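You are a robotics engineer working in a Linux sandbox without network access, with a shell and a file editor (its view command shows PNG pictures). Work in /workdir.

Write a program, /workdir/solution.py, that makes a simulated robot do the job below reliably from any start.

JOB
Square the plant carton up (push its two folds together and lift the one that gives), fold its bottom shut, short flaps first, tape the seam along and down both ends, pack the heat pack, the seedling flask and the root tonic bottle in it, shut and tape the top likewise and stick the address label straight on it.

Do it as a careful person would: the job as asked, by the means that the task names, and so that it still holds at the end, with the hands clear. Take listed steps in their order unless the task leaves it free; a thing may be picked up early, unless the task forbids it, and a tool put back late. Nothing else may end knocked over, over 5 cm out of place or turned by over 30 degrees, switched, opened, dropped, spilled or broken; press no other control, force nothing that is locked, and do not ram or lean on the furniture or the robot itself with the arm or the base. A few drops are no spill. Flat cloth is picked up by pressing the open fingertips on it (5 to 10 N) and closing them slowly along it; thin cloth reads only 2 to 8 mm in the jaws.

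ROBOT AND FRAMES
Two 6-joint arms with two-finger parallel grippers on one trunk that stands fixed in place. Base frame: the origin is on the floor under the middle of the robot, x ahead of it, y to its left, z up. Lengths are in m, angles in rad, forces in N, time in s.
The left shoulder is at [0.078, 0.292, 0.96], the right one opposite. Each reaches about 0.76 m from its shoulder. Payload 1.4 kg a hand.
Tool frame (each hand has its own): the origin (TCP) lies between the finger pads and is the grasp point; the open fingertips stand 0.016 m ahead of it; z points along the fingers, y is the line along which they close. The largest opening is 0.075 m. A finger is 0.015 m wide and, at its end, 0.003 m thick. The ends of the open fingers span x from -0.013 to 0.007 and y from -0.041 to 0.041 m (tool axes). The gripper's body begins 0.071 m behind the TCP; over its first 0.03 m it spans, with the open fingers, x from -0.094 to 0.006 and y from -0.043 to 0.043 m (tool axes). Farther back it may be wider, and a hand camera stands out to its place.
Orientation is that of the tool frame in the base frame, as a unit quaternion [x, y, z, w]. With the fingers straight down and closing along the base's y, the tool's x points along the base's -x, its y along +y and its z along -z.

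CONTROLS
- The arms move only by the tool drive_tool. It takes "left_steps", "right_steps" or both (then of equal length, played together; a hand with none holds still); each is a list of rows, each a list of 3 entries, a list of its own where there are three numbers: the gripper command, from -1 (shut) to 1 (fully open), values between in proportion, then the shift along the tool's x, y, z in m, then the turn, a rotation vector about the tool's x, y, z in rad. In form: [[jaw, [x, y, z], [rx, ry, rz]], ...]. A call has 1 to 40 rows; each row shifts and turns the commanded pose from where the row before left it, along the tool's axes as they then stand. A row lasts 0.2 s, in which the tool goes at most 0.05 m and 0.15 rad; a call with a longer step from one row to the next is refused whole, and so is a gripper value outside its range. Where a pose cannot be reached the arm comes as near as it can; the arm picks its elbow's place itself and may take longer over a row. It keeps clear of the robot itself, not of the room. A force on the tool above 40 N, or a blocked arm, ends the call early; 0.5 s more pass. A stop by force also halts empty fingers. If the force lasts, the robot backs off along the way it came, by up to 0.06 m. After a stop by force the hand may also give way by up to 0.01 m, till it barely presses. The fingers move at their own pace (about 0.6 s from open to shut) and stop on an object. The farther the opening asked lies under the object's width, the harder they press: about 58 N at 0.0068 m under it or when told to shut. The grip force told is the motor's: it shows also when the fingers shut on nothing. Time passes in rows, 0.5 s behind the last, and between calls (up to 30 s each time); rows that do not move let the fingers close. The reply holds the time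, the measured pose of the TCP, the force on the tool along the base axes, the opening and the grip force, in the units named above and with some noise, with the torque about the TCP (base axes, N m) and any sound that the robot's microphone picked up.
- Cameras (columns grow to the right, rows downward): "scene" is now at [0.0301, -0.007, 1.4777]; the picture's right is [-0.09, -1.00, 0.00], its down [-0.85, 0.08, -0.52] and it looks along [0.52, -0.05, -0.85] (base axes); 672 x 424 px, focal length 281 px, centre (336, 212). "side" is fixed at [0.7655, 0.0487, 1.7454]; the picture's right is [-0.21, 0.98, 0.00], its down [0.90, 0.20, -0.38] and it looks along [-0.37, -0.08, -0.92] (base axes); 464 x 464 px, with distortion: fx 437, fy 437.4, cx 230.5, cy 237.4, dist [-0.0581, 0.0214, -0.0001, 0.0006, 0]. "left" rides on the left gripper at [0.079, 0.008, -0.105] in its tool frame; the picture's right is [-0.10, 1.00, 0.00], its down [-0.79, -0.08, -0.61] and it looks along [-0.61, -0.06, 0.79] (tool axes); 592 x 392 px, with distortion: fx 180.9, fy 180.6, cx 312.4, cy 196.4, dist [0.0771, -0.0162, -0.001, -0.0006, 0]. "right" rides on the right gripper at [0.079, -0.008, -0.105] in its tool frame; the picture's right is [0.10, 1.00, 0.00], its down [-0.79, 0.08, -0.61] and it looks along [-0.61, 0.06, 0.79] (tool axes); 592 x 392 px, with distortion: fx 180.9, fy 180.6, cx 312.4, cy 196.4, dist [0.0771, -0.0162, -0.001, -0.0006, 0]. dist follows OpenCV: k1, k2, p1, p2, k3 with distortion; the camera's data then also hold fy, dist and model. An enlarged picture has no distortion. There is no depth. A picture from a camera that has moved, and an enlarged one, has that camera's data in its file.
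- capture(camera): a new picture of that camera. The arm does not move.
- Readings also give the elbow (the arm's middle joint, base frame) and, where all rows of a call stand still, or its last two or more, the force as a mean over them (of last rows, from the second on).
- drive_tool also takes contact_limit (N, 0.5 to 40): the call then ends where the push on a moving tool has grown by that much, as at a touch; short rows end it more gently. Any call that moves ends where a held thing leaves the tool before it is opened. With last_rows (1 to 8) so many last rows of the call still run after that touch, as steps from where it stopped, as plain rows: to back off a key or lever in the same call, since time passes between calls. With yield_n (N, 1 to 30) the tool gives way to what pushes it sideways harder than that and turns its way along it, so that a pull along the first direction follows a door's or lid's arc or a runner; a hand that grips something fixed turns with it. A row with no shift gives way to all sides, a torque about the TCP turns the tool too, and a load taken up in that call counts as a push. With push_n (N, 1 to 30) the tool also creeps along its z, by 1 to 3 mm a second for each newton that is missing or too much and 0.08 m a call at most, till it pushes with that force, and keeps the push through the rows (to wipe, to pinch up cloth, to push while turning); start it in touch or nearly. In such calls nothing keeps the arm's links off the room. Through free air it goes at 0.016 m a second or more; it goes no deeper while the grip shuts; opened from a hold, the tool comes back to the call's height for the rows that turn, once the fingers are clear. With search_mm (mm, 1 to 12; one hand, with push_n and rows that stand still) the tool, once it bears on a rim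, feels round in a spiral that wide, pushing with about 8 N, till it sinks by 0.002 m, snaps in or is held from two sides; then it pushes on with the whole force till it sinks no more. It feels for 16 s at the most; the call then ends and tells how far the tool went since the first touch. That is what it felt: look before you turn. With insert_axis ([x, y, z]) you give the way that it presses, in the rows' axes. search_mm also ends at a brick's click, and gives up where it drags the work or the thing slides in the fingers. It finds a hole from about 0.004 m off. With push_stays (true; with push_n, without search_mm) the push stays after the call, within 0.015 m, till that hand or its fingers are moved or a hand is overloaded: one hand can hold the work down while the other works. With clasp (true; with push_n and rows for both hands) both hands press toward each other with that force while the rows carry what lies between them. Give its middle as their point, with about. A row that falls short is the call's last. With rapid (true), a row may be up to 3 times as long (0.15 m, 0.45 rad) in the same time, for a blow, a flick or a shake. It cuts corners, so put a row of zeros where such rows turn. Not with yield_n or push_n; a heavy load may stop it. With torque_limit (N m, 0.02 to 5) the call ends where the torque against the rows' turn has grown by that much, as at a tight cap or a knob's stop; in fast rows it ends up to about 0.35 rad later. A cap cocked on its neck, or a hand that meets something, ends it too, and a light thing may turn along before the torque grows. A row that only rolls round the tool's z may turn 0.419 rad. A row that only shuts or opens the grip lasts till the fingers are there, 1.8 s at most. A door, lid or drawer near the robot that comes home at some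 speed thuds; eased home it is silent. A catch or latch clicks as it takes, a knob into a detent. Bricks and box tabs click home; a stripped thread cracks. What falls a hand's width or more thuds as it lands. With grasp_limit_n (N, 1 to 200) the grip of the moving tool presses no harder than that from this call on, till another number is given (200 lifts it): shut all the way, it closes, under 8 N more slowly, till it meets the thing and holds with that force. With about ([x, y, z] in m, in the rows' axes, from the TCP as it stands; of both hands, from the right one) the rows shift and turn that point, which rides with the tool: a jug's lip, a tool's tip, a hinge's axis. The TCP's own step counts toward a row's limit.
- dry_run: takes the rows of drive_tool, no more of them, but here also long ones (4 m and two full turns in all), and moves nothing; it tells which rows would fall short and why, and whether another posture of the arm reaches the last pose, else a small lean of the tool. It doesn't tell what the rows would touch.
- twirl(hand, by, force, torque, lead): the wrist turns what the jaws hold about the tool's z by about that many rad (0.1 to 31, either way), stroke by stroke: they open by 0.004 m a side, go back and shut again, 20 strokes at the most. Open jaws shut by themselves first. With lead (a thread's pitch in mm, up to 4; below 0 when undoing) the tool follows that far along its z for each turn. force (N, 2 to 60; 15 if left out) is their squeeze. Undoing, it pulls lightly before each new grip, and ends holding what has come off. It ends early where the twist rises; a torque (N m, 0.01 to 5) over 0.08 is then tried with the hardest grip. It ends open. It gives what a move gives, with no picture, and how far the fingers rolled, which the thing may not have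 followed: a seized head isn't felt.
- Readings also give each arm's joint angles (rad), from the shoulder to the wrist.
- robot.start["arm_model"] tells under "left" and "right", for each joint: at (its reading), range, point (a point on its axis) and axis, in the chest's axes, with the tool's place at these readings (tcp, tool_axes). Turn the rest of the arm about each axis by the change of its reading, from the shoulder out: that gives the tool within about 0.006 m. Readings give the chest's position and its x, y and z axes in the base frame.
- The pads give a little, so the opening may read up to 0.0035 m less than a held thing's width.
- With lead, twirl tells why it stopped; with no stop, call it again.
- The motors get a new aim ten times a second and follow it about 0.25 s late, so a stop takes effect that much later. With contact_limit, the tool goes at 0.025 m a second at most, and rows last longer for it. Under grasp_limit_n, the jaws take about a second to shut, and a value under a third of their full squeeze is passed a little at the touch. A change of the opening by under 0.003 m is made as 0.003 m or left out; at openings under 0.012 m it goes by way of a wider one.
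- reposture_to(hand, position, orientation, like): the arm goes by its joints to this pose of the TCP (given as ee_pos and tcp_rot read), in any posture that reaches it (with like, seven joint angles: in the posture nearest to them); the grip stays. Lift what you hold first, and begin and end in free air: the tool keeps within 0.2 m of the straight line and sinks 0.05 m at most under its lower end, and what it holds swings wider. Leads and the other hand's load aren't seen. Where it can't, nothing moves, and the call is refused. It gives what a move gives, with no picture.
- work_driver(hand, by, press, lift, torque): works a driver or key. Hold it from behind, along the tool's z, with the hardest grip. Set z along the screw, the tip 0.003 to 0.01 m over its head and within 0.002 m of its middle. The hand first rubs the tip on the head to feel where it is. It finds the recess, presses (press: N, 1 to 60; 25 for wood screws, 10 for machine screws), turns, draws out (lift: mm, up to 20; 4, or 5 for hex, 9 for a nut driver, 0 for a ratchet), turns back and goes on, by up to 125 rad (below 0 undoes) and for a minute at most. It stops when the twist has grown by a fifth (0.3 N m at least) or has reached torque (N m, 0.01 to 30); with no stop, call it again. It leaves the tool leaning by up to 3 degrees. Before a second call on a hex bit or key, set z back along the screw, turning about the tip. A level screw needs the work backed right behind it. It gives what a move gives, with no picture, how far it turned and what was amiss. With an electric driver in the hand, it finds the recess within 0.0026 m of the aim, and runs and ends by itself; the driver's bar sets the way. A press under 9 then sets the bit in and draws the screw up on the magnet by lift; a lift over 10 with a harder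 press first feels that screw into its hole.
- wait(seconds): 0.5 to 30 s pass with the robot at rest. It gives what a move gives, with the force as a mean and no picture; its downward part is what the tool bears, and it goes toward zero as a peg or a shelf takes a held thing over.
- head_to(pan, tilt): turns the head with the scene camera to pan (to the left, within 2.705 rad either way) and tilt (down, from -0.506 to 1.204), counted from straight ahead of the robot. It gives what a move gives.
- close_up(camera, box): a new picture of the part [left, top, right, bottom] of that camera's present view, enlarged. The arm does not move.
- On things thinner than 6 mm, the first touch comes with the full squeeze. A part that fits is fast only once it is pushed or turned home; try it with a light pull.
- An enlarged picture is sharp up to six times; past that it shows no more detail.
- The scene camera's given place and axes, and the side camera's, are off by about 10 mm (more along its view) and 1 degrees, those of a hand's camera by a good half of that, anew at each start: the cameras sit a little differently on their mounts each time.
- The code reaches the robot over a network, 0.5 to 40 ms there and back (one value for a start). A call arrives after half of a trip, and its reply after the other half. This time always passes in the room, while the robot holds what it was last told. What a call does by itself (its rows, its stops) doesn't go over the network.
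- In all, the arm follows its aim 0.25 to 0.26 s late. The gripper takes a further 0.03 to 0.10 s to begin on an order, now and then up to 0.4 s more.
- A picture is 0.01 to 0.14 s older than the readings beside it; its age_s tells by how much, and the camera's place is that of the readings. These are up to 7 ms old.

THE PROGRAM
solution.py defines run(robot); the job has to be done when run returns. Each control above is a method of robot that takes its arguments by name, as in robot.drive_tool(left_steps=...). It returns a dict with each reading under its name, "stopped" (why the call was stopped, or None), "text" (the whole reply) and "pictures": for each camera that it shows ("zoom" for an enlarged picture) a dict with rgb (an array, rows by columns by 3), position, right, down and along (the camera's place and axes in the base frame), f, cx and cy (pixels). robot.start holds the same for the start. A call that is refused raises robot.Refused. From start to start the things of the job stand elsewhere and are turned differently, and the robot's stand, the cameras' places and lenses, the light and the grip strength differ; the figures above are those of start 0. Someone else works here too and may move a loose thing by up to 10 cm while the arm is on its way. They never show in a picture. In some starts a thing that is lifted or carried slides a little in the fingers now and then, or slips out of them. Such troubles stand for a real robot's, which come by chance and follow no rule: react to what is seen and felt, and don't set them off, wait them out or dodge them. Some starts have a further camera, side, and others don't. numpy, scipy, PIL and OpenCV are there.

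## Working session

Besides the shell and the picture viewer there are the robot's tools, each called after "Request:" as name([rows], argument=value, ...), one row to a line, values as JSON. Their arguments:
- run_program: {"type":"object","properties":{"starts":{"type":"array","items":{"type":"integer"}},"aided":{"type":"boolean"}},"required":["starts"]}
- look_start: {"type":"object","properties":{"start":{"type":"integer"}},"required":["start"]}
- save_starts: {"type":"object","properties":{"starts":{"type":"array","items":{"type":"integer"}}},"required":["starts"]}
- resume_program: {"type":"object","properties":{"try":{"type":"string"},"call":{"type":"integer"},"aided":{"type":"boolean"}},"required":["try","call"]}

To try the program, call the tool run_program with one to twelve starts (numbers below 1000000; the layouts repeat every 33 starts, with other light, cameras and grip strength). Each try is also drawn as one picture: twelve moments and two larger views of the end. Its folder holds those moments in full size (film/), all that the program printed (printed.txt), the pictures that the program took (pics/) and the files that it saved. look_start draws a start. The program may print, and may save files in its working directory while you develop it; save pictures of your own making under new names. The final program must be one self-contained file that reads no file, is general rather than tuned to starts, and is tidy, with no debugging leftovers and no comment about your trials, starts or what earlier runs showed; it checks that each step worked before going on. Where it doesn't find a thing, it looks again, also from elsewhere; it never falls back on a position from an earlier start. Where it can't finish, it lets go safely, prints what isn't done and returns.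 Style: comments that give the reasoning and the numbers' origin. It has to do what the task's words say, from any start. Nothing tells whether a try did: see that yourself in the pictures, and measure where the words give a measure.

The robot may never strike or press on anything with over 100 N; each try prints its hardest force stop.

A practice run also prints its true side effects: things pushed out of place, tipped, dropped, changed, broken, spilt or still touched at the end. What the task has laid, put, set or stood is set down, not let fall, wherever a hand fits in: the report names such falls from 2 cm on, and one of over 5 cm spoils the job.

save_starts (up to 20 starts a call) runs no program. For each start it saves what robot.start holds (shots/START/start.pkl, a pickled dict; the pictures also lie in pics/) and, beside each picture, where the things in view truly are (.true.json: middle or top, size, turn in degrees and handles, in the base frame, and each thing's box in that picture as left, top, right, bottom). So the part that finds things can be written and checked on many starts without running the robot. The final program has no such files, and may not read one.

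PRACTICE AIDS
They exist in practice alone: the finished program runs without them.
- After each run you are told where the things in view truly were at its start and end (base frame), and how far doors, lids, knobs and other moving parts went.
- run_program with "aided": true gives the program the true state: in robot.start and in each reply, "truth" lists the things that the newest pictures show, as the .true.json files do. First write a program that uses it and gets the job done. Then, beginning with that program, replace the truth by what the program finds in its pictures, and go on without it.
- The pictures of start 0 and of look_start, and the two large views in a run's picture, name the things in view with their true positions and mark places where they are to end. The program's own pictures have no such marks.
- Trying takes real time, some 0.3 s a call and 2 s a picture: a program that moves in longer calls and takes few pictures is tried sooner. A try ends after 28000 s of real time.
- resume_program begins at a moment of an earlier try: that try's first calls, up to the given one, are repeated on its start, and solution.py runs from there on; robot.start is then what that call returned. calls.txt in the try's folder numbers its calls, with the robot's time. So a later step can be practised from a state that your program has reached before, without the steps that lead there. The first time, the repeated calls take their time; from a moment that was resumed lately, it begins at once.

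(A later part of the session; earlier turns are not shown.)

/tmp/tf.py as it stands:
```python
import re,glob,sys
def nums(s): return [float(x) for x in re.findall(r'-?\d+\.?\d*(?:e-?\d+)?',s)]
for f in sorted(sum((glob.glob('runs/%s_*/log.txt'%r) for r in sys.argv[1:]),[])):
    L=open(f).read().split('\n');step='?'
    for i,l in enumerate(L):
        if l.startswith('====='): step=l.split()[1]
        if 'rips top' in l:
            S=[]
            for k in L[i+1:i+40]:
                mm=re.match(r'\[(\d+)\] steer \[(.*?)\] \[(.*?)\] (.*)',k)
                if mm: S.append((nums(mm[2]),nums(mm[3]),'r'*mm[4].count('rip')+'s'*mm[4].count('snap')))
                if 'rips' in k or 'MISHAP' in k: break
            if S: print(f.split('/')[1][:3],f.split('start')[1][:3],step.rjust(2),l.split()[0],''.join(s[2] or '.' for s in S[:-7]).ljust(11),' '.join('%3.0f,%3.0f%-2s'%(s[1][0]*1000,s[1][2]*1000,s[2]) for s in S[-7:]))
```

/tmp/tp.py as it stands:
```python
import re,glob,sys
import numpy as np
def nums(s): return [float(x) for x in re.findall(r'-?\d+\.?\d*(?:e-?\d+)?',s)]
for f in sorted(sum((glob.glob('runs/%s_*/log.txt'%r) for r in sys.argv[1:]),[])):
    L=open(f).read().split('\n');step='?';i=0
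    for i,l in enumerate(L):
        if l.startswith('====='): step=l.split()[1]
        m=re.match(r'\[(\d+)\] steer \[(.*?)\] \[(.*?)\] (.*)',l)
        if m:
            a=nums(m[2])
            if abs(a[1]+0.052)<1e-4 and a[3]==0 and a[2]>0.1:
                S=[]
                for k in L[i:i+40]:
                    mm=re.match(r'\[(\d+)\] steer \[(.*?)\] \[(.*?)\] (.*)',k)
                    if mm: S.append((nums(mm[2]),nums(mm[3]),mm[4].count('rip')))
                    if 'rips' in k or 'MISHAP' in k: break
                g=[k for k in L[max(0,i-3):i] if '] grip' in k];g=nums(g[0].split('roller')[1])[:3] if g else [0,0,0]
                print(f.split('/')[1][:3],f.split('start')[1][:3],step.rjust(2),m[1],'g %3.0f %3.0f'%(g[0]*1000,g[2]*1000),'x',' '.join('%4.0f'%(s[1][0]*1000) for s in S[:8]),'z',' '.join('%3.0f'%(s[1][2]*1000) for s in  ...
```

Request:
run_program(starts=[242,243,244,245,246,247,248,249,250,251,252], aided=true)

```text
start 242: the program ran to its end; ended at 1361 s after 807 calls; force stops 0; side effects: none; picture: runs/140_start242/film.png
truly, at the start (base frame, m): heat pack middle [0.628, 0.355, 0.751], turned -3.0 degrees; plant carton inside top [0.476, 0.17, 0.818], turned -90.0 degrees; seedling flask middle [0.397, 0.357, 0.779], turned -26.0 degrees; root tonic bottle middle [0.544, 0.311, 0.781], turned -164.0 degrees; address label middle [0.563, -0.21, 0.815], turned -90.0 degrees; plant carton back bottom flap middle [0.432, 0.02, 0.751], turned to 0.0 degrees (shut 90.0, open 0.0); plant carton left bottom flap middle [0.436, 0.205, 0.748], turned to 0.0 degrees (shut 90.0, open 0.0); plant carton front bottom flap middle [0.432, 0.17, 0.742], turned to 0.0 degrees (shut 90.0, open 0.0); plant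 carton back wall middle [0.526, 0.02, 0.751], turned to 178.0 degrees (shut 90.0, open 0.0); plant carton left wall middle [0.526, 0.205, 0.748], turned to 2.0 degrees (shut 90.0, open 0.0); plant carton back top flap middle [0.62, 0.02, 0.751], turned to 0.0 degrees (shut 90.0, open 0.0); plant carton left top flap middle [0.616, 0.205, 0.748], turned to 0.0 degrees (shut 90.0, open 0.0); green tape gun middle [0.557, 0.479, 0.769], turned 2.0 degrees; label feeder middle [0.589, -0.21, 0.777], turned -90.0 degrees; plant carton front top flap middle [0.62, 0.17, 0.742], turned to 0.0 degrees (shut 90.0, open 0.0)
truly, at the end (base frame, m): plant carton middle [0.499, -0.014, 0.797], turned -151.0 degrees; heat pack middle [0.396, 0.042, 0.758], turned -150.0 degrees; plant carton inside top [0.462, 0.053, 0.748], turned -151.0 degrees; seedling flask middle [0.48, 0.031, 0.783], turned 128.0 degrees; root tonic bottle middle [0.455, 0.095, 0.784], turned 78.0 degrees; address label middle [0.447, 0.089, 0.855], turned -61.0 degrees; parts block middle [0.458, -0.72, 0.748], turned -90.0 degrees; level float middle [0.458, -0.763, 0.789], turned -90.0 degrees; level tube middle [0.458, -0.812, 0.78], turned -90.0 degrees; pot deck middle [0.568, -0.495, 0.754], turned -2.0 degrees; green tape gun middle [0.551, 0.475, 0.769], turned 2.0 degrees
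truly, parts that move: plant carton back bottom flap turns from 90 (shut) to 0 (open) degrees: 0 at the start, -21.7 to 90.5 on the way, 90 at the end; plant carton left bottom flap turns from 90 (shut) to 0 (open) degrees: 0 at the start, 0 to 153.8 on the way, 89.7 at the end; plant carton front bottom flap turns from 90 (shut) to 0 (open) degrees: 0 at the start, -0.6 to 90.5 on the way, 90 at the end; plant carton back wall turns from 90 (shut) to 0 (open) degrees: 178 at the start, 45 to 178 on the way, 89.3 at the end; plant carton left wall turns from 90 (shut) to 0 (open) degrees: 2 at the start, 2 to 135 on the way, 90.7 at the end; plant carton back top flap turns from 90 (shut) to 0 (open) degrees: 0 at the start, -1.4 to 90.4 on the way, 90.4 at the end; plant carton left top flap turns from 90 (shut) to 0 (open) degrees: 0 at the start, -0.4 to 151.2 on the way, 91.2 at the end; plant carton front top flap turns from 90 (shut) to 0 (open) degrees: 0 at the start, -1.1 to 90.5 on the way, 90.4 at the end

start 243: the program ran to its end; ended at 1378 s after 831 calls; force stops 0; side effects: none; picture: runs/140_start243/film.png
truly, at the start (base frame, m): plant carton middle [0.47, 0.02, 0.742], turned -82.0 degrees; heat pack middle [0.687, 0.204, 0.751], turned 0.0 degrees; plant carton inside top [0.421, 0.013, 0.818], turned -82.0 degrees; seedling flask middle [0.551, 0.207, 0.779], turned 179.0 degrees; root tonic bottle middle [0.665, 0.104, 0.781], turned -103.0 degrees; address label middle [0.44, -0.321, 0.815], turned -109.0 degrees; plant carton back bottom flap middle [0.398, -0.142, 0.751], turned to 0.0 degrees (shut 90.0, open 0.0); plant carton front bottom flap middle [0.377, 0.007, 0.742], turned to 0.0 degrees (shut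 90.0, open 0.0); plant carton left bottom flap middle [0.376, 0.042, 0.748], turned to 0.0 degrees (shut 90.0, open 0.0); plant carton back wall middle [0.491, -0.129, 0.751], turned to 178.0 degrees (shut 90.0, open 0.0); plant carton left wall middle [0.466, 0.054, 0.748], turned to 2.0 degrees (shut 90.0, open 0.0); label feeder middle [0.464, -0.33, 0.777], turned -109.0 degrees; plant carton back top flap middle [0.584, -0.116, 0.751], turned to 0.0 degrees (shut 90.0, open 0.0); green tape gun middle [0.573, 0.32, 0.769], turned 0.0 degrees; plant carton front top flap middle [0.563, 0.032, 0.742], turned to 0.0 degrees (shut 90.0, open 0.0); plant carton left top flap middle [0.555, 0.067, 0.748], turned to 0.0 degrees (shut 90.0, open 0.0)
truly, at the end (base frame, m): plant carton middle [0.496, -0.016, 0.797], turned -152.0 degrees; heat pack middle [0.399, 0.042, 0.758], turned -152.0 degrees; plant carton inside top [0.46, 0.052, 0.748], turned -152.0 degrees; seedling flask middle [0.477, 0.021, 0.783], turned -55.0 degrees; root tonic bottle middle [0.451, 0.093, 0.784], turned -141.0 degrees; address label middle [0.446, 0.088, 0.855], turned -62.0 degrees; label feeder middle [0.464, -0.33, 0.777], turned -109.0 degrees; pot deck middle [0.568, -0.645, 0.754], turned -2.0 degrees
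truly, parts that move: plant carton back bottom flap turns from 90 (shut) to 0 (open) degrees: 0 at the start, -20.4 to 90.5 on the way, 90 at the end; plant carton front bottom flap turns from 90 (shut) to 0 (open) degrees: 0 at the start, -0.3 to 90.6 on the way, 90 at the end; plant carton left bottom flap turns from 90 (shut) to 0 (open) degrees: 0 at the start, 0 to 157.1 on the way, 91.4 at the end; plant carton back wall turns from 90 (shut) to 0 (open) degrees: 178 at the start, 45 to 178 on the way, 89.3 at the end; plant carton left wall turns from 90 (shut) to 0 (open) degrees: 2 at the start, 2 to 135 on the way, 90.7 at the end; plant carton back top flap turns from 90 (shut) to 0 (open) degrees: 0 at the start, -0.7 to 90.4 on the way, 90.4 at the end; plant carton front top flap turns from 90 (shut) to 0 (open) degrees: 0 at the start, -1.9 to 90.4 on the way, 90.3 at the end; plant carton left top flap turns from 90 (shut) to 0 (open) degrees: 0 at the start, -0.5 to 157.3 on the way, 92.4 at the end

start 244: the program ran to its end; ended at 1505 s after 908 calls; force stops 0; side effects: none; picture: runs/140_start244/film.png
truly, at the start (base frame, m): heat pack middle [0.659, 0.208, 0.751], turned -18.0 degrees; plant carton inside top [0.439, 0.051, 0.818], turned -90.0 degrees; seedling flask middle [0.41, 0.212, 0.779], turned -101.0 degrees; root tonic bottle middle [0.545, 0.219, 0.781], turned -82.0 degrees; address label middle [0.452, -0.314, 0.815], turned -116.0 degrees; plant carton back bottom flap middle [0.395, -0.099, 0.751], turned to 0.0 degrees (shut 90.0, open 0.0); plant carton left bottom flap middle [0.399, 0.086, 0.748], turned to 0.0 degrees (shut 90.0, open 0.0); plant carton front bottom flap middle [0.395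, 0.051, 0.742], turned to 0.0 degrees (shut 90.0, open 0.0); plant carton left wall middle [0.489, 0.086, 0.748], turned to 2.0 degrees (shut 90.0, open 0.0); plant carton back wall middle [0.489, -0.099, 0.751], turned to 178.0 degrees (shut 90.0, open 0.0); plant carton left top flap middle [0.579, 0.086, 0.748], turned to 0.0 degrees (shut 90.0, open 0.0); plant carton front top flap middle [0.583, 0.051, 0.742], turned to 0.0 degrees (shut 90.0, open 0.0); plant carton back top flap middle [0.582, -0.099, 0.751], turned to 0.0 degrees (shut 90.0, open 0.0); label feeder middle [0.476, -0.326, 0.777], turned -116.0 degrees; green tape gun middle [0.606, 0.329, 0.769], turned 2.0 degrees
truly, at the end (base frame, m): plant carton middle [0.491, -0.018, 0.797], turned -154.0 degrees; heat pack middle [0.395, 0.047, 0.758], turned -152.0 degrees; plant carton inside top [0.457, 0.051, 0.748], turned -154.0 degrees; seedling flask middle [0.472, 0.023, 0.783], turned -27.0 degrees; root tonic bottle middle [0.448, 0.096, 0.784], turned -139.0 degrees; address label middle [0.441, 0.084, 0.855], turned -63.0 degrees; label feeder middle [0.476, -0.326, 0.777], turned -116.0 degrees; pot deck middle [0.568, -0.645, 0.754], turned -2.0 degrees
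truly, parts that move: plant carton back bottom flap turns from 90 (shut) to 0 (open) degrees: 0 at the start, -17.4 to 90.3 on the way, 90 at the end; plant carton left bottom flap turns from 90 (shut) to 0 (open) degrees: 0 at the start, 0 to 154.1 on the way, 89.7 at the end; plant carton front bottom flap turns from 90 (shut) to 0 (open) degrees: 0 at the start, -0.5 to 90.4 on the way, 90 at the end; plant carton left wall turns from 90 (shut) to 0 (open) degrees: 2 at the start, 2 to 135 on the way, 91.1 at the end; plant carton back wall turns from 90 (shut) to 0 (open) degrees: 178 at the start, 45 to 178 on the way, 88.9 at the end; plant carton left top flap turns from 90 (shut) to 0 (open) degrees: 0 at the start, -0.5 to 156.2 on the way, 91.7 at the end; plant carton front top flap turns from 90 (shut) to 0 (open) degrees: 0 at the start, -2.1 to 90.4 on the way, 90.3 at the end; plant carton back top flap turns from 90 (shut) to 0 (open) degrees: 0 at the start, -1.2 to 90.4 on the way, 90.4 at the end

start 245: the program ran to its end; ended at 2016 s after 1190 calls; force stops 1, the hardest at 40 N; side effects: none; picture: runs/140_start245/film.png
truly, at the start (base frame, m): heat pack middle [0.667, 0.394, 0.751], turned -163.0 degrees; plant carton inside top [0.419, 0.204, 0.818], turned -88.0 degrees; seedling flask middle [0.381, 0.397, 0.779], turned 99.0 degrees; root tonic bottle middle [0.457, 0.39, 0.781], turned 67.0 degrees; address label middle [0.653, -0.191, 0.815], turned -94.0 degrees; plant carton back bottom flap middle [0.379, 0.053, 0.751], turned to 0.0 degrees (shut 90.0, open 0.0); plant carton back wall middle [0.473, 0.056, 0.751], turned to 178.0 degrees (shut 90.0, open 0.0); plant carton front bottom flap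 middle [0.375, 0.203, 0.742], turned to 0.0 degrees (shut 90.0, open 0.0); plant carton left bottom flap middle [0.377, 0.238, 0.748], turned to 0.0 degrees (shut 90.0, open 0.0); plant carton back top flap middle [0.567, 0.058, 0.751], turned to 0.0 degrees (shut 90.0, open 0.0); plant carton left wall middle [0.467, 0.24, 0.748], turned to 2.0 degrees (shut 90.0, open 0.0); plant carton front top flap middle [0.562, 0.208, 0.742], turned to 0.0 degrees (shut 90.0, open 0.0); plant carton left top flap middle [0.557, 0.243, 0.748], turned to 0.0 degrees (shut 90.0, open 0.0)
truly, at the end (base frame, m): plant carton middle [0.489, -0.029, 0.797], turned -153.0 degrees; heat pack middle [0.389, 0.031, 0.758], turned 25.0 degrees; plant carton inside top [0.454, 0.039, 0.748], turned -153.0 degrees; seedling flask middle [0.483, 0.007, 0.785], turned -99.0 degrees; root tonic bottle middle [0.45, 0.083, 0.784], turned -71.0 degrees; address label middle [0.436, 0.073, 0.855], turned -63.0 degrees; level float middle [0.458, -0.713, 0.789], turned -90.0 degrees; parts block middle [0.458, -0.67, 0.748], turned -90.0 degrees; level tube middle [0.458, -0.762, 0.78], turned -90.0 degrees; green tape gun middle [0.542, 0.524, 0.769], turned 1.0 degrees; pot deck middle [0.568, -0.445, 0.754], turned -2.0 degrees
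truly, parts that move: plant carton back bottom flap turns from 90 (shut) to 0 (open) degrees: 0 at the start, -19.6 to 90.3 on the way, 90 at the end; plant carton back wall turns from 90 (shut) to 0 (open) degrees: 178 at the start, 45 to 178 on the way, 87.7 at the end; plant carton front bottom flap turns from 90 (shut) to 0 (open) degrees: 0 at the start, -0.3 to 90.3 on the way, 90 at the end; plant carton left bottom flap turns from 90 (shut) to 0 (open) degrees: 0 at the start, 0 to 151.8 on the way, 89.7 at the end; plant carton back top flap turns from 90 (shut) to 0 (open) degrees: 0 at the start, -0.9 to 90.4 on the way, 90.3 at the end; plant carton left wall turns from 90 (shut) to 0 (open) degrees: 2 at the start, 2 to 135 on the way, 92.3 at the end; plant carton front top flap turns from 90 (shut) to 0 (open) degrees: 0 at the start, -1.9 to 90.4 on the way, 90.3 at the end; plant carton left top flap turns from 90 (shut) to 0 (open) degrees: 0 at the start, -1.5 to 153.2 on the way, 91.9 at the end

start 246: the program ran to its end; ended at 2017 s after 1252 calls; force stops 0; side effects: none; picture: runs/140_start246/film.png
truly, at the start (base frame, m): heat pack middle [0.628, 0.305, 0.751], turned -3.0 degrees; plant carton inside top [0.476, 0.12, 0.818], turned -90.0 degrees; seedling flask middle [0.382, 0.297, 0.779], turned 171.0 degrees; root tonic bottle middle [0.531, 0.261, 0.781], turned -18.0 degrees; address label middle [0.563, -0.26, 0.815], turned -90.0 degrees; plant carton left bottom flap middle [0.436, 0.155, 0.748], turned to 0.0 degrees (shut 90.0, open 0.0); plant carton back bottom flap middle [0.432, -0.03, 0.751], turned to 0.0 degrees (shut 90.0, open 0.0); plant carton front bottom flap middle [0.432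, 0.12, 0.742], turned to 0.0 degrees (shut 90.0, open 0.0); plant carton left wall middle [0.526, 0.155, 0.748], turned to 2.0 degrees (shut 90.0, open 0.0); plant carton back wall middle [0.526, -0.03, 0.751], turned to 178.0 degrees (shut 90.0, open 0.0); plant carton left top flap middle [0.616, 0.155, 0.748], turned to 0.0 degrees (shut 90.0, open 0.0); green tape gun middle [0.557, 0.429, 0.769], turned 2.0 degrees; plant carton front top flap middle [0.62, 0.12, 0.742], turned to 0.0 degrees (shut 90.0, open 0.0); plant carton back top flap middle [0.62, -0.03, 0.751], turned to 0.0 degrees (shut 90.0, open 0.0); label feeder middle [0.589, -0.26, 0.777], turned -90.0 degrees
truly, at the end (base frame, m): plant carton middle [0.487, -0.028, 0.797], turned -155.0 degrees; heat pack middle [0.385, 0.037, 0.758], turned -156.0 degrees; plant carton inside top [0.454, 0.041, 0.748], turned -155.0 degrees; seedling flask middle [0.471, 0.015, 0.783], turned -41.0 degrees; root tonic bottle middle [0.45, 0.088, 0.784], turned -134.0 degrees; address label middle [0.443, 0.074, 0.855], turned -65.0 degrees; parts block middle [0.458, -0.77, 0.748], turned -90.0 degrees; level float middle [0.458, -0.813, 0.789], turned -90.0 degrees; green tape gun middle [0.547, 0.425, 0.769], turned 2.0 degrees; pot deck middle [0.568, -0.545, 0.754], turned -2.0 degrees; level tube middle [0.458, -0.862, 0.78], turned -90.0 degrees
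truly, parts that move: plant carton left bottom flap turns from 90 (shut) to 0 (open) degrees: 0 at the start, 0 to 156 on the way, 89.7 at the end; plant carton back bottom flap turns from 90 (shut) to 0 (open) degrees: 0 at the start, -20.8 to 90.5 on the way, 90 at the end; plant carton front bottom flap turns from 90 (shut) to 0 (open) degrees: 0 at the start, -1.5 to 90.5 on the way, 90 at the end; plant carton left wall turns from 90 (shut) to 0 (open) degrees: 2 at the start, 2 to 135 on the way, 90.1 at the end; plant carton back wall turns from 90 (shut) to 0 (open) degrees: 178 at the start, 45 to 178 on the way, 89.9 at the end; plant carton left top flap turns from 90 (shut) to 0 (open) degrees: 0 at the start, -1.1 to 157.6 on the way, 93 at the end; plant carton front top flap turns from 90 (shut) to 0 (open) degrees: 0 at the start, -1.4 to 90.5 on the way, 90.5 at the end; plant carton back top flap turns from 90 (shut) to 0 (open) degrees: 0 at the start, -1.4 to 90.5 on the way, 90.5 at the end

start 247: the program ran to its end; ended at 795 s after 471 calls; force stops 3, the hardest at 40 N; side effects: mo gun is still touched; show pile is still touched; picture: runs/140_start247/film.png
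truly, at the start (base frame, m): heat pack middle [0.571, 0.357, 0.751], turned -161.0 degrees; plant carton inside top [0.358, 0.151, 0.818], turned -95.0 degrees; seedling flask middle [0.329, 0.319, 0.779], turned -82.0 degrees; root tonic bottle middle [0.602, 0.172, 0.781], turned -155.0 degrees; address label middle [0.463, -0.21, 0.815], turned -90.0 degrees; plant carton back bottom flap middle [0.301, 0.006, 0.751], turned to 0.0 degrees (shut 90.0, open 0.0); plant carton left bottom flap middle [0.321, 0.19, 0.748], turned to 0.0 degrees (shut 90.0, open 0.0); plant carton back wall middle [0.395, -0.002, 0.751], turned to 178.0 degrees (shut 90.0, open 0.0); plant carton front bottom flap middle [0.314, 0.155, 0.742], turned to 0.0 degrees (shut 90.0, open 0.0); plant carton left wall middle [0.41, 0.182, 0.748], turned to 2.0 degrees (shut 90.0, open 0.0); plant carton back top flap middle [0.488, -0.01, 0.751], turned to 0.0 degrees (shut 90.0, open 0.0); plant carton left top flap middle [0.5, 0.174, 0.748], turned to 0.0 degrees (shut 90.0, open 0.0); plant carton front top flap middle [0.501, 0.139, 0.742], turned to 0.0 degrees (shut 90.0, open 0.0); label feeder middle [0.489, -0.21, 0.777], turned -90.0 degrees; green tape gun middle [0.457, 0.479, 0.769], turned 2.0 degrees
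truly, at the end (base frame, m): plant carton middle [0.397, 0.1, 0.871], turned -152.0 degrees; heat pack middle [0.527, 0.46, 0.751], turned -159.0 degrees; plant carton inside top [0.432, 0.032, 0.921], turned -152.0 degrees; seedling flask middle [0.29, 0.494, 0.779], turned -42.0 degrees; root tonic bottle middle [0.374, 0.494, 0.781], turned -113.0 degrees; address label middle [0.463, -0.21, 0.815], turned -90.0 degrees; green tape gun middle [0.522, 0.432, 0.829], turned -108.0 degrees; folded green t-shirt middle [0.613, 0.752, 0.749], turned -91.0 degrees; folded green t-shirt middle [0.605, 0.761, 0.769], turned -89.0 degrees; parts block middle [0.358, -0.72, 0.748], turned -90.0 degrees; level float middle [0.358, -0.763, 0.789], turned -90.0 degrees; pot deck middle [0.468, -0.495, 0.754], turned -2.0 degrees; level tube middle [0.358, -0.812, 0.78], turned -90.0 degrees; plant carton left top flap middle [0.531, 0.084, 0.782], turned to 0.0 degrees (shut 90.0, open 0.0); plant carton left wall middle [0.531, 0.084, 0.871], turned to 89.9 degrees (shut 90.0, open 0.0); plant carton front top flap middle [0.397, 0.099, 0.778], turned to 1.4 degrees (shut 90.0, open 0.0)
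truly, parts that move: plant carton back bottom flap turns from 90 (shut) to 0 (open) degrees: 0 at the start, -25.4 to 90.6 on the way, 90.6 at the end; plant carton left bottom flap turns from 90 (shut) to 0 (open) degrees: 0 at the start, 0 to 156.2 on the way, 93.8 at the end; plant carton back wall turns from 90 (shut) to 0 (open) degrees: 178 at the start, 45 to 178 on the way, 90.1 at the end; plant carton front bottom flap turns from 90 (shut) to 0 (open) degrees: 0 at the start, -1.4 to 90.6 on the way, 90.5 at the end; plant carton left wall turns from 90 (shut) to 0 (open) degrees: 2 at the start, 2 to 135 on the way, 89.9 at the end; plant carton back top flap turns from 90 (shut) to 0 (open) degrees: 0 at the start, 0 to 3.2 on the way, 1.4 at the end; plant carton left top flap turns from 90 (shut) to 0 (open) degrees: 0 at the start, 0 to 0 on the way, 0 at the end; plant carton front top flap turns from 90 (shut) to 0 (open) degrees: 0 at the start, -0.7 to 1.4 on the way, 1.4 at the end
EXC KeyError: <<run_path>.Arm object at 0x7f300f392510>

start 248: the program ran to its end; ended at 1359 s after 832 calls; force stops 0; side effects: none; picture: runs/140_start248/film.png
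truly, at the start (base frame, m): plant carton middle [0.467, 0.049, 0.742], turned -86.0 degrees; heat pack middle [0.593, 0.217, 0.751], turned 60.0 degrees; plant carton inside top [0.418, 0.046, 0.818], turned -86.0 degrees; seedling flask middle [0.442, 0.234, 0.779], turned 173.0 degrees; root tonic bottle middle [0.711, 0.214, 0.781], turned 143.0 degrees; address label middle [0.585, -0.263, 0.815], turned -128.0 degrees; plant carton back bottom flap middle [0.383, -0.106, 0.751], turned to 0.0 degrees (shut 90.0, open 0.0); plant carton front bottom flap middle [0.374, 0.044, 0.742], turned to 0.0 degrees (shut 90.0, open 0.0); plant carton left bottom flap middle [0.375, 0.079, 0.748], turned to 0.0 degrees (shut 90.0, open 0.0); plant carton back wall middle [0.477, -0.1, 0.751], turned to 178.0 degrees (shut 90.0, open 0.0); plant carton left wall middle [0.465, 0.085, 0.748], turned to 2.0 degrees (shut 90.0, open 0.0); plant carton back top flap middle [0.57, -0.094, 0.751], turned to 0.0 degrees (shut 90.0, open 0.0); green tape gun middle [0.517, 0.37, 0.769], turned 1.0 degrees; plant carton front top flap middle [0.561, 0.055, 0.742], turned to 0.0 degrees (shut 90.0, open 0.0); plant carton left top flap middle [0.555, 0.09, 0.748], turned to 0.0 degrees (shut 90.0, open 0.0)
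truly, at the end (base frame, m): plant carton middle [0.496, -0.012, 0.797], turned -150.0 degrees; heat pack middle [0.392, 0.041, 0.758], turned -150.0 degrees; plant carton inside top [0.457, 0.055, 0.748], turned -150.0 degrees; seedling flask middle [0.475, 0.028, 0.783], turned -50.0 degrees; root tonic bottle middle [0.447, 0.095, 0.784], turned 81.0 degrees; address label middle [0.44, 0.089, 0.855], turned -61.0 degrees; pot deck middle [0.518, -0.595, 0.754], turned -2.0 degrees; parts block middle [0.408, -0.82, 0.748], turned -90.0 degrees; green tape gun middle [0.508, 0.365, 0.769], turned 1.0 degrees
truly, parts that move: plant carton back bottom flap turns from 90 (shut) to 0 (open) degrees: 0 at the start, -19.6 to 90.4 on the way, 90 at the end; plant carton front bottom flap turns from 90 (shut) to 0 (open) degrees: 0 at the start, -1.4 to 90.4 on the way, 90 at the end; plant carton left bottom flap turns from 90 (shut) to 0 (open) degrees: 0 at the start, 0 to 154.7 on the way, 89.7 at the end; plant carton back wall turns from 90 (shut) to 0 (open) degrees: 178 at the start, 45 to 178 on the way, 89.5 at the end; plant carton left wall turns from 90 (shut) to 0 (open) degrees: 2 at the start, 2 to 135 on the way, 90.5 at the end; plant carton back top flap turns from 90 (shut) to 0 (open) degrees: 0 at the start, -1.2 to 90.5 on the way, 90.5 at the end; plant carton front top flap turns from 90 (shut) to 0 (open) degrees: 0 at the start, -0.8 to 90.6 on the way, 90.5 at the end; plant carton left top flap turns from 90 (shut) to 0 (open) degrees: 0 at the start, -0.7 to 155 on the way, 93.3 at the end

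start 249: the program ran to its end; ended at 2555 s after 1512 calls; force stops 0; side effects: mo gun is still touched; picture: runs/140_start249/film.png
truly, at the start (base frame, m): heat pack middle [0.587, 0.308, 0.751], turned -7.0 degrees; plant carton inside top [0.426, 0.137, 0.818], turned -100.0 degrees; seedling flask middle [0.386, 0.306, 0.779], turned 151.0 degrees; root tonic bottle middle [0.68, 0.108, 0.781], turned -26.0 degrees; address label middle [0.424, -0.217, 0.815], turned -93.0 degrees; plant carton left bottom flap middle [0.392, 0.179, 0.748], turned to 0.0 degrees (shut 90.0, open 0.0); plant carton front bottom flap middle [0.382, 0.146, 0.742], turned to 0.0 degrees (shut 90.0, open 0.0); label feeder middle [0.45, -0.219, 0.777], turned -93.0 degrees; plant carton left wall middle [0.481, 0.163, 0.748], turned to 2.0 degrees (shut 90.0, open 0.0); pot deck middle [0.518, -0.545, 0.754], turned -2.0 degrees; green tape gun middle [0.499, 0.428, 0.769], turned -2.0 degrees; plant carton back bottom flap middle [0.355, -0.002, 0.751], turned to 0.0 degrees (shut 90.0, open 0.0); plant carton left top flap middle [0.569, 0.147, 0.748], turned to 0.0 degrees (shut 90.0, open 0.0); plant carton right bottom flap middle [0.352, -0.037, 0.744], turned to -0.0 degrees (shut 90.0, open 0.0); plant carton front top flap middle [0.567, 0.111, 0.742], turned to 0.0 degrees (shut 90.0, open 0.0); plant carton back wall middle [0.447, -0.019, 0.751], turned to 178.0 degrees (shut 90.0, open 0.0)
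truly, at the end (base frame, m): plant carton middle [0.515, -0.015, 0.797], turned -150.0 degrees; heat pack middle [0.419, 0.038, 0.758], turned -149.0 degrees; plant carton inside top [0.477, 0.051, 0.748], turned -150.0 degrees; seedling flask middle [0.502, 0.029, 0.783], turned -64.0 degrees; root tonic bottle middle [0.469, 0.094, 0.784], turned -39.0 degrees; address label middle [0.424, -0.217, 0.815], turned -93.0 degrees; green tape gun middle [0.258, 0.017, 1.066], turned 49.0 degrees; plant carton left top flap middle [0.542, 0.091, 0.849], turned to 90.1 degrees (shut 90.0, open 0.0); plant carton front top flap middle [0.496, 0.018, 0.853], turned to 90.3 degrees (shut 90.0, open 0.0); plant carton back top flap middle [0.462, 0.087, 0.853], turned to 90.3 degrees (shut 90.0, open 0.0); plant carton right top flap middle [0.417, 0.014, 0.849], turned to 90.0 degrees (shut 90.0, open 0.0); plant carton left wall middle [0.576, 0.109, 0.797], turned to 92.3 degrees (shut 90.0, open 0.0); plant carton back wall middle [0.443, 0.12, 0.797], turned to 87.7 degrees (shut 90.0, open 0.0); plant carton left bottom flap middle [0.542, 0.091, 0.745], turned to 89.7 degrees (shut 90.0, open 0.0); plant carton front bottom flap middle [0.496, 0.018, 0.742], turned to 90.0 degrees (shut 90.0, open 0.0); plant carton right wall middle [0.383, -0.004, 0.797], turned to 92.3 degrees (shut 90.0, open 0.0)
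truly, parts that move: plant carton left bottom flap turns from 90 (shut) to 0 (open) degrees: 0 at the start, 0 to 153.1 on the way, 89.7 at the end; plant carton front bottom flap turns from 90 (shut) to 0 (open) degrees: 0 at the start, -0.7 to 90.4 on the way, 90 at the end; plant carton left wall turns from 90 (shut) to 0 (open) degrees: 2 at the start, 2 to 135 on the way, 92.3 at the end; plant carton back bottom flap turns from 90 (shut) to 0 (open) degrees: 0 at the start, -23.7 to 90.3 on the way, 90 at the end; plant carton left top flap turns from 90 (shut) to 0 (open) degrees: 0 at the start, -1.5 to 153.4 on the way, 90.1 at the end; plant carton right bottom flap turns from 90 (shut) to 0 (open) degrees: -0 at the start, -1.5 to 148.7 on the way, 89.7 at the end; plant carton front top flap turns from 90 (shut) to 0 (open) degrees: 0 at the start, -1.5 to 90.3 on the way, 90.3 at the end; plant carton back wall turns from 90 (shut) to 0 (open) degrees: 178 at the start, 45 to 178 on the way, 87.7 at the end
EXC <run_path>.Mishap: stopped in row 4 (left hand): the arm was blocked; the commanded pose is now the

start 250: the program ran to its end; ended at 1325 s after 809 calls; force stops 0; side effects: none; picture: runs/140_start250/film.png
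truly, at the start (base frame, m): plant carton middle [0.465, 0.071, 0.742], turned -64.0 degrees; heat pack middle [0.67, 0.244, 0.751], turned 172.0 degrees; plant carton inside top [0.42, 0.05, 0.818], turned -64.0 degrees; seedling flask middle [0.406, 0.246, 0.779], turned -122.0 degrees; root tonic bottle middle [0.659, 0.073, 0.781], turned 149.0 degrees; address label middle [0.57, -0.317, 0.815], turned -108.0 degrees; plant carton back bottom flap middle [0.445, -0.105, 0.751], turned to 0.0 degrees (shut 90.0, open 0.0); plant carton front bottom flap middle [0.38, 0.031, 0.742], turned to 0.0 degrees (shut 90.0, open 0.0); plant carton left bottom flap middle [0.369, 0.064, 0.748], turned to 0.0 degrees (shut 90.0, open 0.0); plant carton back wall middle [0.53, -0.064, 0.751], turned to 178.0 degrees (shut 90.0, open 0.0); plant carton left wall middle [0.45, 0.103, 0.748], turned to 2.0 degrees (shut 90.0, open 0.0); green tape gun middle [0.486, 0.378, 0.769], turned -1.0 degrees; plant carton back top flap middle [0.614, -0.024, 0.751], turned to 0.0 degrees (shut 90.0, open 0.0); label feeder middle [0.595, -0.325, 0.777], turned -108.0 degrees; plant carton front top flap middle [0.55, 0.111, 0.742], turned to 0.0 degrees (shut 90.0, open 0.0); plant carton left top flap middle [0.531, 0.141, 0.748], turned to 0.0 degrees (shut 90.0, open 0.0)
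truly, at the end (base frame, m): plant carton middle [0.479, -0.03, 0.797], turned -147.0 degrees; heat pack middle [0.379, 0.016, 0.758], turned 36.0 degrees; plant carton inside top [0.437, 0.034, 0.748], turned -147.0 degrees; seedling flask middle [0.462, 0.008, 0.783], turned 17.0 degrees; root tonic bottle middle [0.428, 0.077, 0.784], turned 141.0 degrees; address label middle [0.421, 0.066, 0.855], turned -57.0 degrees; green tape gun middle [0.477, 0.376, 0.769], turned 1.0 degrees; pot deck middle [0.518, -0.595, 0.754], turned -2.0 degrees; parts block middle [0.408, -0.82, 0.748], turned -90.0 degrees; level float middle [0.408, -0.863, 0.789], turned -90.0 degrees
truly, parts that move: plant carton back bottom flap turns from 90 (shut) to 0 (open) degrees: 0 at the start, -19.6 to 90.4 on the way, 90 at the end; plant carton front bottom flap turns from 90 (shut) to 0 (open) degrees: 0 at the start, -1.1 to 90.4 on the way, 90 at the end; plant carton left bottom flap turns from 90 (shut) to 0 (open) degrees: 0 at the start, 0 to 154.6 on the way, 89.7 at the end; plant carton back wall turns from 90 (shut) to 0 (open) degrees: 178 at the start, 45 to 178 on the way, 88.4 at the end; plant carton left wall turns from 90 (shut) to 0 (open) degrees: 2 at the start, 2 to 135 on the way, 91.6 at the end; plant carton back top flap turns from 90 (shut) to 0 (open) degrees: 0 at the start, -2.3 to 90.5 on the way, 90.4 at the end; plant carton front top flap turns from 90 (shut) to 0 (open) degrees: 0 at the start, -2.4 to 90.5 on the way, 90.4 at the end; plant carton left top flap turns from 90 (shut) to 0 (open) degrees: 0 at the start, -0.6 to 156.3 on the way, 93.8 at the end

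start 251: the program ran to its end; ended at 1536 s after 910 calls; force stops 0; side effects: none; picture: runs/140_start251/film.png
truly, at the start (base frame, m): plant carton middle [0.391, 0.063, 0.742], turned -90.0 degrees; heat pack middle [0.524, 0.239, 0.751], turned 78.0 degrees; plant carton inside top [0.342, 0.063, 0.818], turned -90.0 degrees; seedling flask middle [0.342, 0.248, 0.779], turned -91.0 degrees; root tonic bottle middle [0.406, 0.241, 0.781], turned -82.0 degrees; address label middle [0.468, -0.282, 0.815], turned -112.0 degrees; plant carton back bottom flap middle [0.297, -0.087, 0.751], turned to 0.0 degrees (shut 90.0, open 0.0); plant carton front bottom flap middle [0.297, 0.063, 0.742], turned to 0.0 degrees (shut 90.0, open 0.0); plant carton back wall middle [0.391, -0.087, 0.751], turned to 178.0 degrees (shut 90.0, open 0.0); plant carton left bottom flap middle [0.301, 0.098, 0.748], turned to 0.0 degrees (shut 90.0, open 0.0); plant carton left wall middle [0.391, 0.098, 0.748], turned to 2.0 degrees (shut 90.0, open 0.0); green tape gun middle [0.475, 0.378, 0.769], turned 1.0 degrees; plant carton back top flap middle [0.485, -0.087, 0.751], turned to 0.0 degrees (shut 90.0, open 0.0); plant carton left top flap middle [0.481, 0.098, 0.748], turned to 0.0 degrees (shut 90.0, open 0.0); plant carton front top flap middle [0.485, 0.063, 0.742], turned to 0.0 degrees (shut 90.0, open 0.0); label feeder middle [0.492, -0.292, 0.777], turned -112.0 degrees
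truly, at the end (base frame, m): plant carton middle [0.489, -0.02, 0.797], turned -151.0 degrees; heat pack middle [0.391, 0.034, 0.758], turned -148.0 degrees; plant carton inside top [0.452, 0.047, 0.748], turned -151.0 degrees; seedling flask middle [0.478, 0.025, 0.783], turned 39.0 degrees; root tonic bottle middle [0.449, 0.093, 0.784], turned -124.0 degrees; address label middle [0.44, 0.082, 0.855], turned -62.0 degrees; pot deck middle [0.468, -0.595, 0.754], turned -2.0 degrees; green tape gun middle [0.467, 0.376, 0.769], turned 2.0 degrees; parts block middle [0.358, -0.82, 0.748], turned -90.0 degrees; level float middle [0.358, -0.863, 0.789], turned -90.0 degrees; label feeder middle [0.492, -0.292, 0.777], turned -112.0 degrees; folded green t-shirt middle [0.605, 0.661, 0.769], turned -89.0 degrees; level tube middle [0.358, -0.912, 0.78], turned -90.0 degrees
truly, parts that move: plant carton back bottom flap turns from 90 (shut) to 0 (open) degrees: 0 at the start, -18.7 to 90.4 on the way, 90 at the end; plant carton front bottom flap turns from 90 (shut) to 0 (open) degrees: 0 at the start, -0.3 to 90.4 on the way, 90 at the end; plant carton back wall turns from 90 (shut) to 0 (open) degrees: 178 at the start, 45 to 178 on the way, 88.1 at the end; plant carton left bottom flap turns from 90 (shut) to 0 (open) degrees: 0 at the start, 0 to 153 on the way, 89.7 at the end; plant carton left wall turns from 90 (shut) to 0 (open) degrees: 2 at the start, 2 to 135 on the way, 91.9 at the end; plant carton back top flap turns from 90 (shut) to 0 (open) degrees: 0 at the start, -1.3 to 90.4 on the way, 90.3 at the end; plant carton left top flap turns from 90 (shut) to 0 (open) degrees: 0 at the start, -1.4 to 152.3 on the way, 91.3 at the end; plant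 carton front top flap turns from 90 (shut) to 0 (open) degrees: 0 at the start, -2.2 to 90.4 on the way, 90.4 at the end

start 252: the program ran to its end; ended at 1335 s after 816 calls; force stops 0; side effects: none; picture: runs/140_start252/film.png
truly, at the start (base frame, m): heat pack middle [0.561, 0.28, 0.751], turned 15.0 degrees; plant carton inside top [0.377, 0.105, 0.818], turned -93.0 degrees; seedling flask middle [0.337, 0.271, 0.779], turned -28.0 degrees; root tonic bottle middle [0.646, 0.189, 0.781], turned 62.0 degrees; address label middle [0.425, -0.255, 0.815], turned -82.0 degrees; plant carton back bottom flap middle [0.326, -0.043, 0.751], turned to 0.0 degrees (shut 90.0, open 0.0); plant carton left bottom flap middle [0.338, 0.142, 0.748], turned to 0.0 degrees (shut 90.0, open 0.0); plant carton back wall middle [0.419, -0.047, 0.751], turned to 178.0 degrees (shut 90.0, open 0.0); plant carton front bottom flap middle [0.333, 0.107, 0.742], turned to 0.0 degrees (shut 90.0, open 0.0); plant carton left wall middle [0.428, 0.138, 0.748], turned to 2.0 degrees (shut 90.0, open 0.0); plant carton back top flap middle [0.513, -0.051, 0.751], turned to 0.0 degrees (shut 90.0, open 0.0); plant carton left top flap middle [0.518, 0.134, 0.748], turned to 0.0 degrees (shut 90.0, open 0.0); label feeder middle [0.451, -0.251, 0.777], turned -82.0 degrees; green tape gun middle [0.5, 0.416, 0.769], turned -5.0 degrees; plant carton front top flap middle [0.52, 0.098, 0.742], turned to 0.0 degrees (shut 90.0, open 0.0)
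truly, at the end (base frame, m): plant carton middle [0.492, -0.014, 0.797], turned -150.0 degrees; plant carton inside top [0.453, 0.053, 0.748], turned -150.0 degrees; seedling flask middle [0.473, 0.027, 0.783], turned 133.0 degrees; root tonic bottle middle [0.437, 0.108, 0.784], turned 21.0 degrees; address label middle [0.437, 0.087, 0.855], turned -61.0 degrees; pot deck middle [0.468, -0.545, 0.754], turned -2.0 degrees; parts block middle [0.358, -0.77, 0.748], turned -90.0 degrees; level float middle [0.358, -0.813, 0.789], turned -90.0 degrees; green tape gun middle [0.49, 0.413, 0.769], turned -4.0 degrees; level tube middle [0.358, -0.862, 0.78], turned -90.0 degrees; label feeder middle [0.451, -0.251, 0.777], turned -82.0 degrees; watering trough middle [0.538, -0.79, 0.771], turned -90.0 degrees; folded green t-shirt middle [0.605, 0.711, 0.769], turned -89.0 degrees
truly, parts that move: plant carton back bottom flap turns from 90 (shut) to 0 (open) degrees: 0 at the start, -20.8 to 90.4 on the way, 90 at the end; plant carton left bottom flap turns from 90 (shut) to 0 (open) degrees: 0 at the start, 0 to 152 on the way, 89.7 at the end; plant carton back wall turns from 90 (shut) to 0 (open) degrees: 178 at the start, 45 to 178 on the way, 90.4 at the end; plant carton front bottom flap turns from 90 (shut) to 0 (open) degrees: 0 at the start, -0.8 to 90.4 on the way, 90 at the end; plant carton left wall turns from 90 (shut) to 0 (open) degrees: 2 at the start, 2 to 135 on the way, 89.6 at the end; plant carton back top flap turns from 90 (shut) to 0 (open) degrees: 0 at the start, -1.3 to 90.5 on the way, 90.5 at the end; plant carton left top flap turns from 90 (shut) to 0 (open) degrees: 0 at the start, -0.9 to 151 on the way, 92 at the end; plant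 carton front top flap turns from 90 (shut) to 0 (open) degrees: 0 at the start, -2.3 to 90.5 on the way, 90.4 at the end
```

```bash
cd /workdir; ./dg 140 '*' 130
```

```text
start242: 
   S4  !! call 280 drive_tool row 3 (right hand): the held thing left the to

start243: 
   S4  !! call 306 drive_tool row 3 (right hand): the held thing left the to |  !! call 307 drive_tool row 1 (left hand): the held

start244: 
   S7 [425] MISHAP the tape did not take on the far end

start245:  |  !! call 88 drive_tool row 1 (left hand): the force on the tool passed | [88] MISHAP row 1 (left hand): the force on the tool p
   S2 [273] MISHAP the carton has been moved
   S7 [483] MISHAP the roller has left the seam+
   S13  !! call 890 drive_tool row 3 (left hand): the held thing left the too |  !! call 891 drive_tool row 1 (right hand): the he
   S16 [1016] MISHAP the roller has left the seam

start246: 
   S16 [719] MISHAP the tape did not take on the far end+ | [881] MISHAP the tape did not take on the near end | [983] MISHAP the 

start247: 
   S4  !! call 308 drive_tool row 3 (right hand): the held thing left the to |  !! call 309 drive_tool row 1 (left hand): the held
   S7 [440] MISHAP the roller has left the seam |  !! call 449 drive_tool row 13 (left hand): the arm was blocked; the c | [449] M

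start248: 
   S1 [102] MISHAP the jaws missed the flask
   S13  !! call 603 drive_tool row 3 (left hand): the held thing left the too
   S17  !! call 759 drive_tool row 2 (left hand): the held thing left the too | [759] MISHAP row 2 (left hand): the held thing lef

start249: 
   S2 [248] MISHAP the fingertips did not get into the carton+
   S4  !! call 433 drive_tool row 3 (right hand): the held thing left the to
   S7  !! call 526 drive_tool row 1 (left hand): the arm was blocked; the co+ | [534] MISHAP row 1 (left hand): the arm was blocke
   S16  !! call 1105 drive_tool row 1 (left hand): the arm was blocked; the c | [1108] MISHAP row 1 (left hand): the arm was block

start250: 
   S4  !! call 295 drive_tool row 3 (right hand): the held thing left the to
   S13  !! call 606 drive_tool row 3 (left hand): the held thing left the too

start251: 
   S7 [435] MISHAP the tape did not take on the far end
   S13  !! call 706 drive_tool row 3 (left hand): the held thing left the too

start252: 
```

```bash
cd /workdir; grep -h "MISHAP" runs/140_start24[5679]/log.txt | cut -c1-110; python3 /tmp/tp.py 140; python3 /tmp/tf.py 140
```

```text
[88] MISHAP stopped in row 1 (left hand): the force on the tool passed its limit at 40 N (the readings are fro
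[273] MISHAP the carton has been moved
[483] MISHAP the roller has left the seam
[574] MISHAP the roller has left the seam
[1016] MISHAP the roller has left the seam
[719] MISHAP the tape did not take on the far end
[811] MISHAP the tape did not take on the far end
[881] MISHAP the tape did not take on the near end
[983] MISHAP the tape did not take on the far end
[1075] MISHAP the tape did not take on the far end
[440] MISHAP the roller has left the seam
[449] MISHAP stopped in row 13 (left hand): the arm was blocked; the commanded pose is now the measured one
[456] MISHAP stopped in row 1 (left hand): the arm was blocked; the commanded pose is now the measured one
[462] MISHAP stopped in row 1 (left hand): the arm was blocked; the commanded pose is now the measured one
[465] MISHAP stopped in row 1 (left hand): the force on the tool passed its limit at 40 N (the readings are fr
[248] MISHAP the fingertips did not get into the carton
[291] MISHAP the fingertips did not get into the carton
[534] MISHAP stopped in row 1 (left hand): the arm was blocked; the commanded pose is now the measured one
[621] MISHAP stopped in row 3 (left hand): the arm was blocked; the commanded pose is now the measured one
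[703] MISHAP stopped in row 4 (left hand): the arm was blocked; the commanded pose is now the measured one
[1108] MISHAP stopped in row 1 (left hand): the arm was blocked; the commanded pose is now the measured one
[1173] MISHAP stopped in row 1 (left hand): the arm was blocked; the commanded pose is now the measured one
[1237] MISHAP stopped in row 3 (left hand): the arm was blocked; the commanded pose is now the measured one
[1323] MISHAP the tape did not take on the near end
[1382] MISHAP stopped in row 3 (left hand): the arm was blocked; the commanded pose is now the measured one
[1445] MISHAP stopped in row 3 (left hand): the arm was blocked; the commanded pose is now the measured one
[1510] MISHAP stopped in row 4 (left hand): the arm was blocked; the commanded pose is now the measured one
140 242  7 369 g  -0  -1 x -125 -122 -120 -114 -114 -114 -114 -112 z -50 -32 -19  -8   4 0101|0000101
140 242 16 675 g   0  -3 x -126 -122 -120 -117 -117 -117 -116 -113 z -53 -33 -21  -9   5 0101|0000101
140 243  7 398 g  -4  -4 x -129 -126 -125 -124 -123 -123 -123 -125 z -53 -31 -20  -8  -0 0101|00000102
140 243 16 704 g  -4  -5 x -127 -125 -123 -122 -121 -121 -121 -122 z -52 -33 -20  -8   3 0101|0000101
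140 244  7 383 g   1   5 x -125 -118 -116 -115 -114 -114 -111 -113 z -53 -33 -19  -8  -1 0101|0000101
140 244  7 468 g   2   3 x -125 -119 -117 -116 -115 -114 -114 -115 z -51 -31 -20  -8   3 0101|0000101
140 244 16 779 g   3   5 x -125 -117 -115 -114 -113 -114 -113 -108 z -50 -32 -20  -9   7 0101|1000101
140 245  7 438 g   6 -13 x -124 -121 -119 -113 -112 -112 -112 -114 z -52 -31 -22  -7  -4 0101|00000101
140 245  7 533 g   1 -42 x -127 -122 -120 -118 -115 -115 -114 -116 z -50 -31 -21  -7   2 0101|01000101
140 245  7 644 g   3   2 x -125 -122 -120 -119 -114 -114 -113 -113 z -53 -33 -19 -10   3 0101|0000101
140 245 16 974 g   3 -27 x -125 -118 -115 -114 -113 -113 -113 -114 z -52 -34 -23  -9  -0 1101|0000101
140 245 16 1060 g   2  -0 x -125 -119 -117 -116 -115 -115 -115 -117 z -51 -36 -20  -6  -0 0101|00000101
140 246  7 366 g   4   5 x -126 -124 -123 -122 -121 -121 -121 -123 z -49 -31 -22  -8  -1 1101|00000102
140 246 16 676 g   3   4 x -124 -123 -121 -120 -119 -119 -119 -120 z -53 -32 -21  -7   2 0101|0000101
140 246 16 769 g   1   2 x -127 -123 -122 -121 -120 -120 -120 -120 z -53 -33 -20 -10   4 0101|0000101
140 246 16 864 g   2   6 x -127 -124 -123 -121 -120 -120 -120 -122 z -54 -35 -18  -8  -2 2101|00000102
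140 246 16 937 g   3   2 x -125 -123 -122 -121 -120 -120 -120 -122 z -49 -33 -21  -8  -1 0101|00000102
140 246 16 1030 g   0   2 x -124 -122 -121 -120 -119 -120 -119 -121 z -52 -32 -20  -8  -2 0101|00010011
140 246 16 1125 g   1   8 x -126 -123 -121 -120 -120 -119 -119 -121 z -53 -35 -19  -9  -0 0101|0000102
140 247  7 403 g   7  -6 x -130 -127 -126 -125 -125 -124 -124 -118 z -48 -28 -21  -8   5 0101|0000101
140 248  7 394 g  -3  -6 x -129 -128 -127 -125 -124 -124 -124 -124 z -50 -29 -20  -8   2 0101|00010101
140 248 16 692 g  -2 -34 x -127 -126 -124 -123 -122 -122 -122 -122 z -48 -31 -20 -10   2 0101|0000101
140 249  7 529 g   1   5 x -124 -121 z  |
140 249  7 613 g   0   0 x -127 -121 -119 -118 -117 z -46 -31 01|
140 249  7 696 g   0   0 x -127 -124 -122 -121 z -50 0|
140 249  7 784 g   3  -0 x -125 -122 -120 -118 -118 -118 -117 -120 z -52 -34 -22  -8  -3 0101|000000101
140 249 16 1104 g   2   5 x -124 z  |
140 249 16 1169 g   4   3 x -126 z  |
140 249 16 1228 g   1   1 x -126 -118 -115 -114 -113 -113 z -48 -34 -22 010|
140 249 16 1306 g   2   4 x -126 -118 -115 -113 -113 -113 -113 -115 z -57 -41 -20  -6  -2 0111|00000011
140 249 16 1374 g   4   4 x -123 -118 -114 -113 -112 z -51 -35 00|
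140 249 16 1436 g   3   6 x -125 -117 -114 -113 -113 -112 z -52 -36 -21 001|
140 249 16 1502 g   3   8 x -122 -118 -115 -114 -113 z -49 -36 00|
140 250  7 386 g   1   1 x -126 -124 -123 -121 -121 -120 -120 -121 z -48 -30 -22  -8   2 0101|00000101
140 250 16 690 g  -1  -4 x -126 -122 -120 -118 -118 -118 -118 -116 z -50 -32 -22  -8   5 0101|0000101
140 251  7 392 g   4   6 x -124 -122 -120 -118 -118 -118 -118 -116 z -50 -29 -21  -8   3 0101|0000101
140 251  7 480 g   4   8 x -125 -123 -122 -120 -119 -119 -119 -119 z -52 -30 -20  -8   2 0110|0100101
140 251 16 784 g   4   5 x -128 -119 -116 -115 -115 -114 -114 -110 z -51 -33 -20  -8   5 0101|0000101
140 252  7 379 g   1   2 x -124 -120 -119 -117 -116 -117 -116 -117 z -51 -33 -22  -8   1 0101|0000101
140 252 16 690 g   1  -1 x -126 -120 -118 -117 -116 -116 -116 -117 z -54 -36 -22  -7   1 0101|0000101
140 242  7 [391] r...        131, -1   133,-14   130,-13   127,-25r  127,-47r  127,-59   134,-60  
140 242 16 [697] r..         128, -2   132,-13   127,-14   124,-23r  123,-33   123,-51r  129,-54  
140 243  7 [421] ......      125, -1   125,-14   122,-15   120,-18r  120,-34   120,-52r  124,-54  
140 243 16 [726] r.....      128, -1   128,-13   124,-18r  123,-19   123,-33   122,-54r  128,-57  
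140 244  7 [405] .....       132, -1   134,-13   131,-12   128,-18   128,-40rs 128,-55r  133,-54  
140 244  7 [490] r.....      131, -1   131,-17   128,-11   126,-18r  126,-41r  125,-56   129,-62  
140 244 16 [801] ......      131, -8   130,-10   128,-12   125,-24r  124,-35   125,-50r  129,-53  
140 245  7 [461] r....       123,  8   125,  8   137, -4   135,-28   132,-14r  126,  9r   70, 10rs
140 245  7 [556] .            60, 11    60, 11    60, 11    60, 11    53, 10    53, 10    50, 10  
140 245  7 [666] r....       134, -9   134,-12   131,-10   128,-24r  128,-44r  128,-56   133,-58  
140 245 16 [996] r..         118,  5   115,  1   101, 10r   96, 12    98,  7    97,  7    96,  7  
140 245 16 [1083] r....       131, -6   130,-17   128,-11   127,-21r  126,-38   126,-56r  131,-55  
140 246  7 [389] ......      126,  1   125,-17   123,-16   121,-16r  122,-36   121,-52r  127,-54  
140 246 16 [698] .....       126,  3   129,-17   126,-15   123,-22r  123,-35   124,-57rrs 128,-58  
140 246 16 [791] .r...       128, -2   128,-16   125,-17   123,-20r  122,-38r  122,-55rs 129,-57  
140 246 16 [960] r....r      129, -6   128,-16   125,-19   123,-19r  123,-38   123,-56rrs 128,-61  
140 246 16 [1053] .....r      129, -5   128,-16   125,-16   122,-18r  122,-38   123,-56rrs 129,-57  
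140 246 16 [1147] ......      128,  1   128,-17   125,-17   123,-17r  123,-35   123,-53r  128,-56  
140 247  7 [425]             118,-41r  114,-33   139,-51   110,-18    94,  6    42, 25s 
140 248  7 [417] ......      129, -2   127,-18   125,-15   123,-14r  122,-33   121,-49r  127,-54  
140 248 16 [714] .....       127,  1   124,-22   126,-21r  124,-15   133,-27r  123,-41r  127,-56  
140 249  7 [809] r....       127, -0   129,-15   126,-15   124,-22r  123,-41r  123,-58   130,-54  
140 250  7 [409] r....       125, -4   125,-16   122,-16   120,-20r  120,-38   120,-55r  124,-56  
140 250 16 [712] r...        127, -2   128,-17r  125,-12   123,-20   123,-36r  122,-52r  129,-53  
140 251  7 [414] r....       128, -5   131,-15   128,-14   125,-20r  125,-36   125,-50   132,-55  
140 251  7 [502] r.....      129, -6   129,-14   127,-13   125,-19   124,-38r  124,-52r  129,-56  
140 251 16 [806] r...        132, -5   133,-12   130,-12   128,-21r  127,-35r  127,-50r  130,-51  
140 252  7 [401] r...        125, -1   129,-14   126,-15   123,-21r  123,-44r  123,-52   129,-58  
140 252 16 [712] r....       128, -4   130,-17   127,-14   125,-21r  124,-35   124,-54r  130,-54  
```

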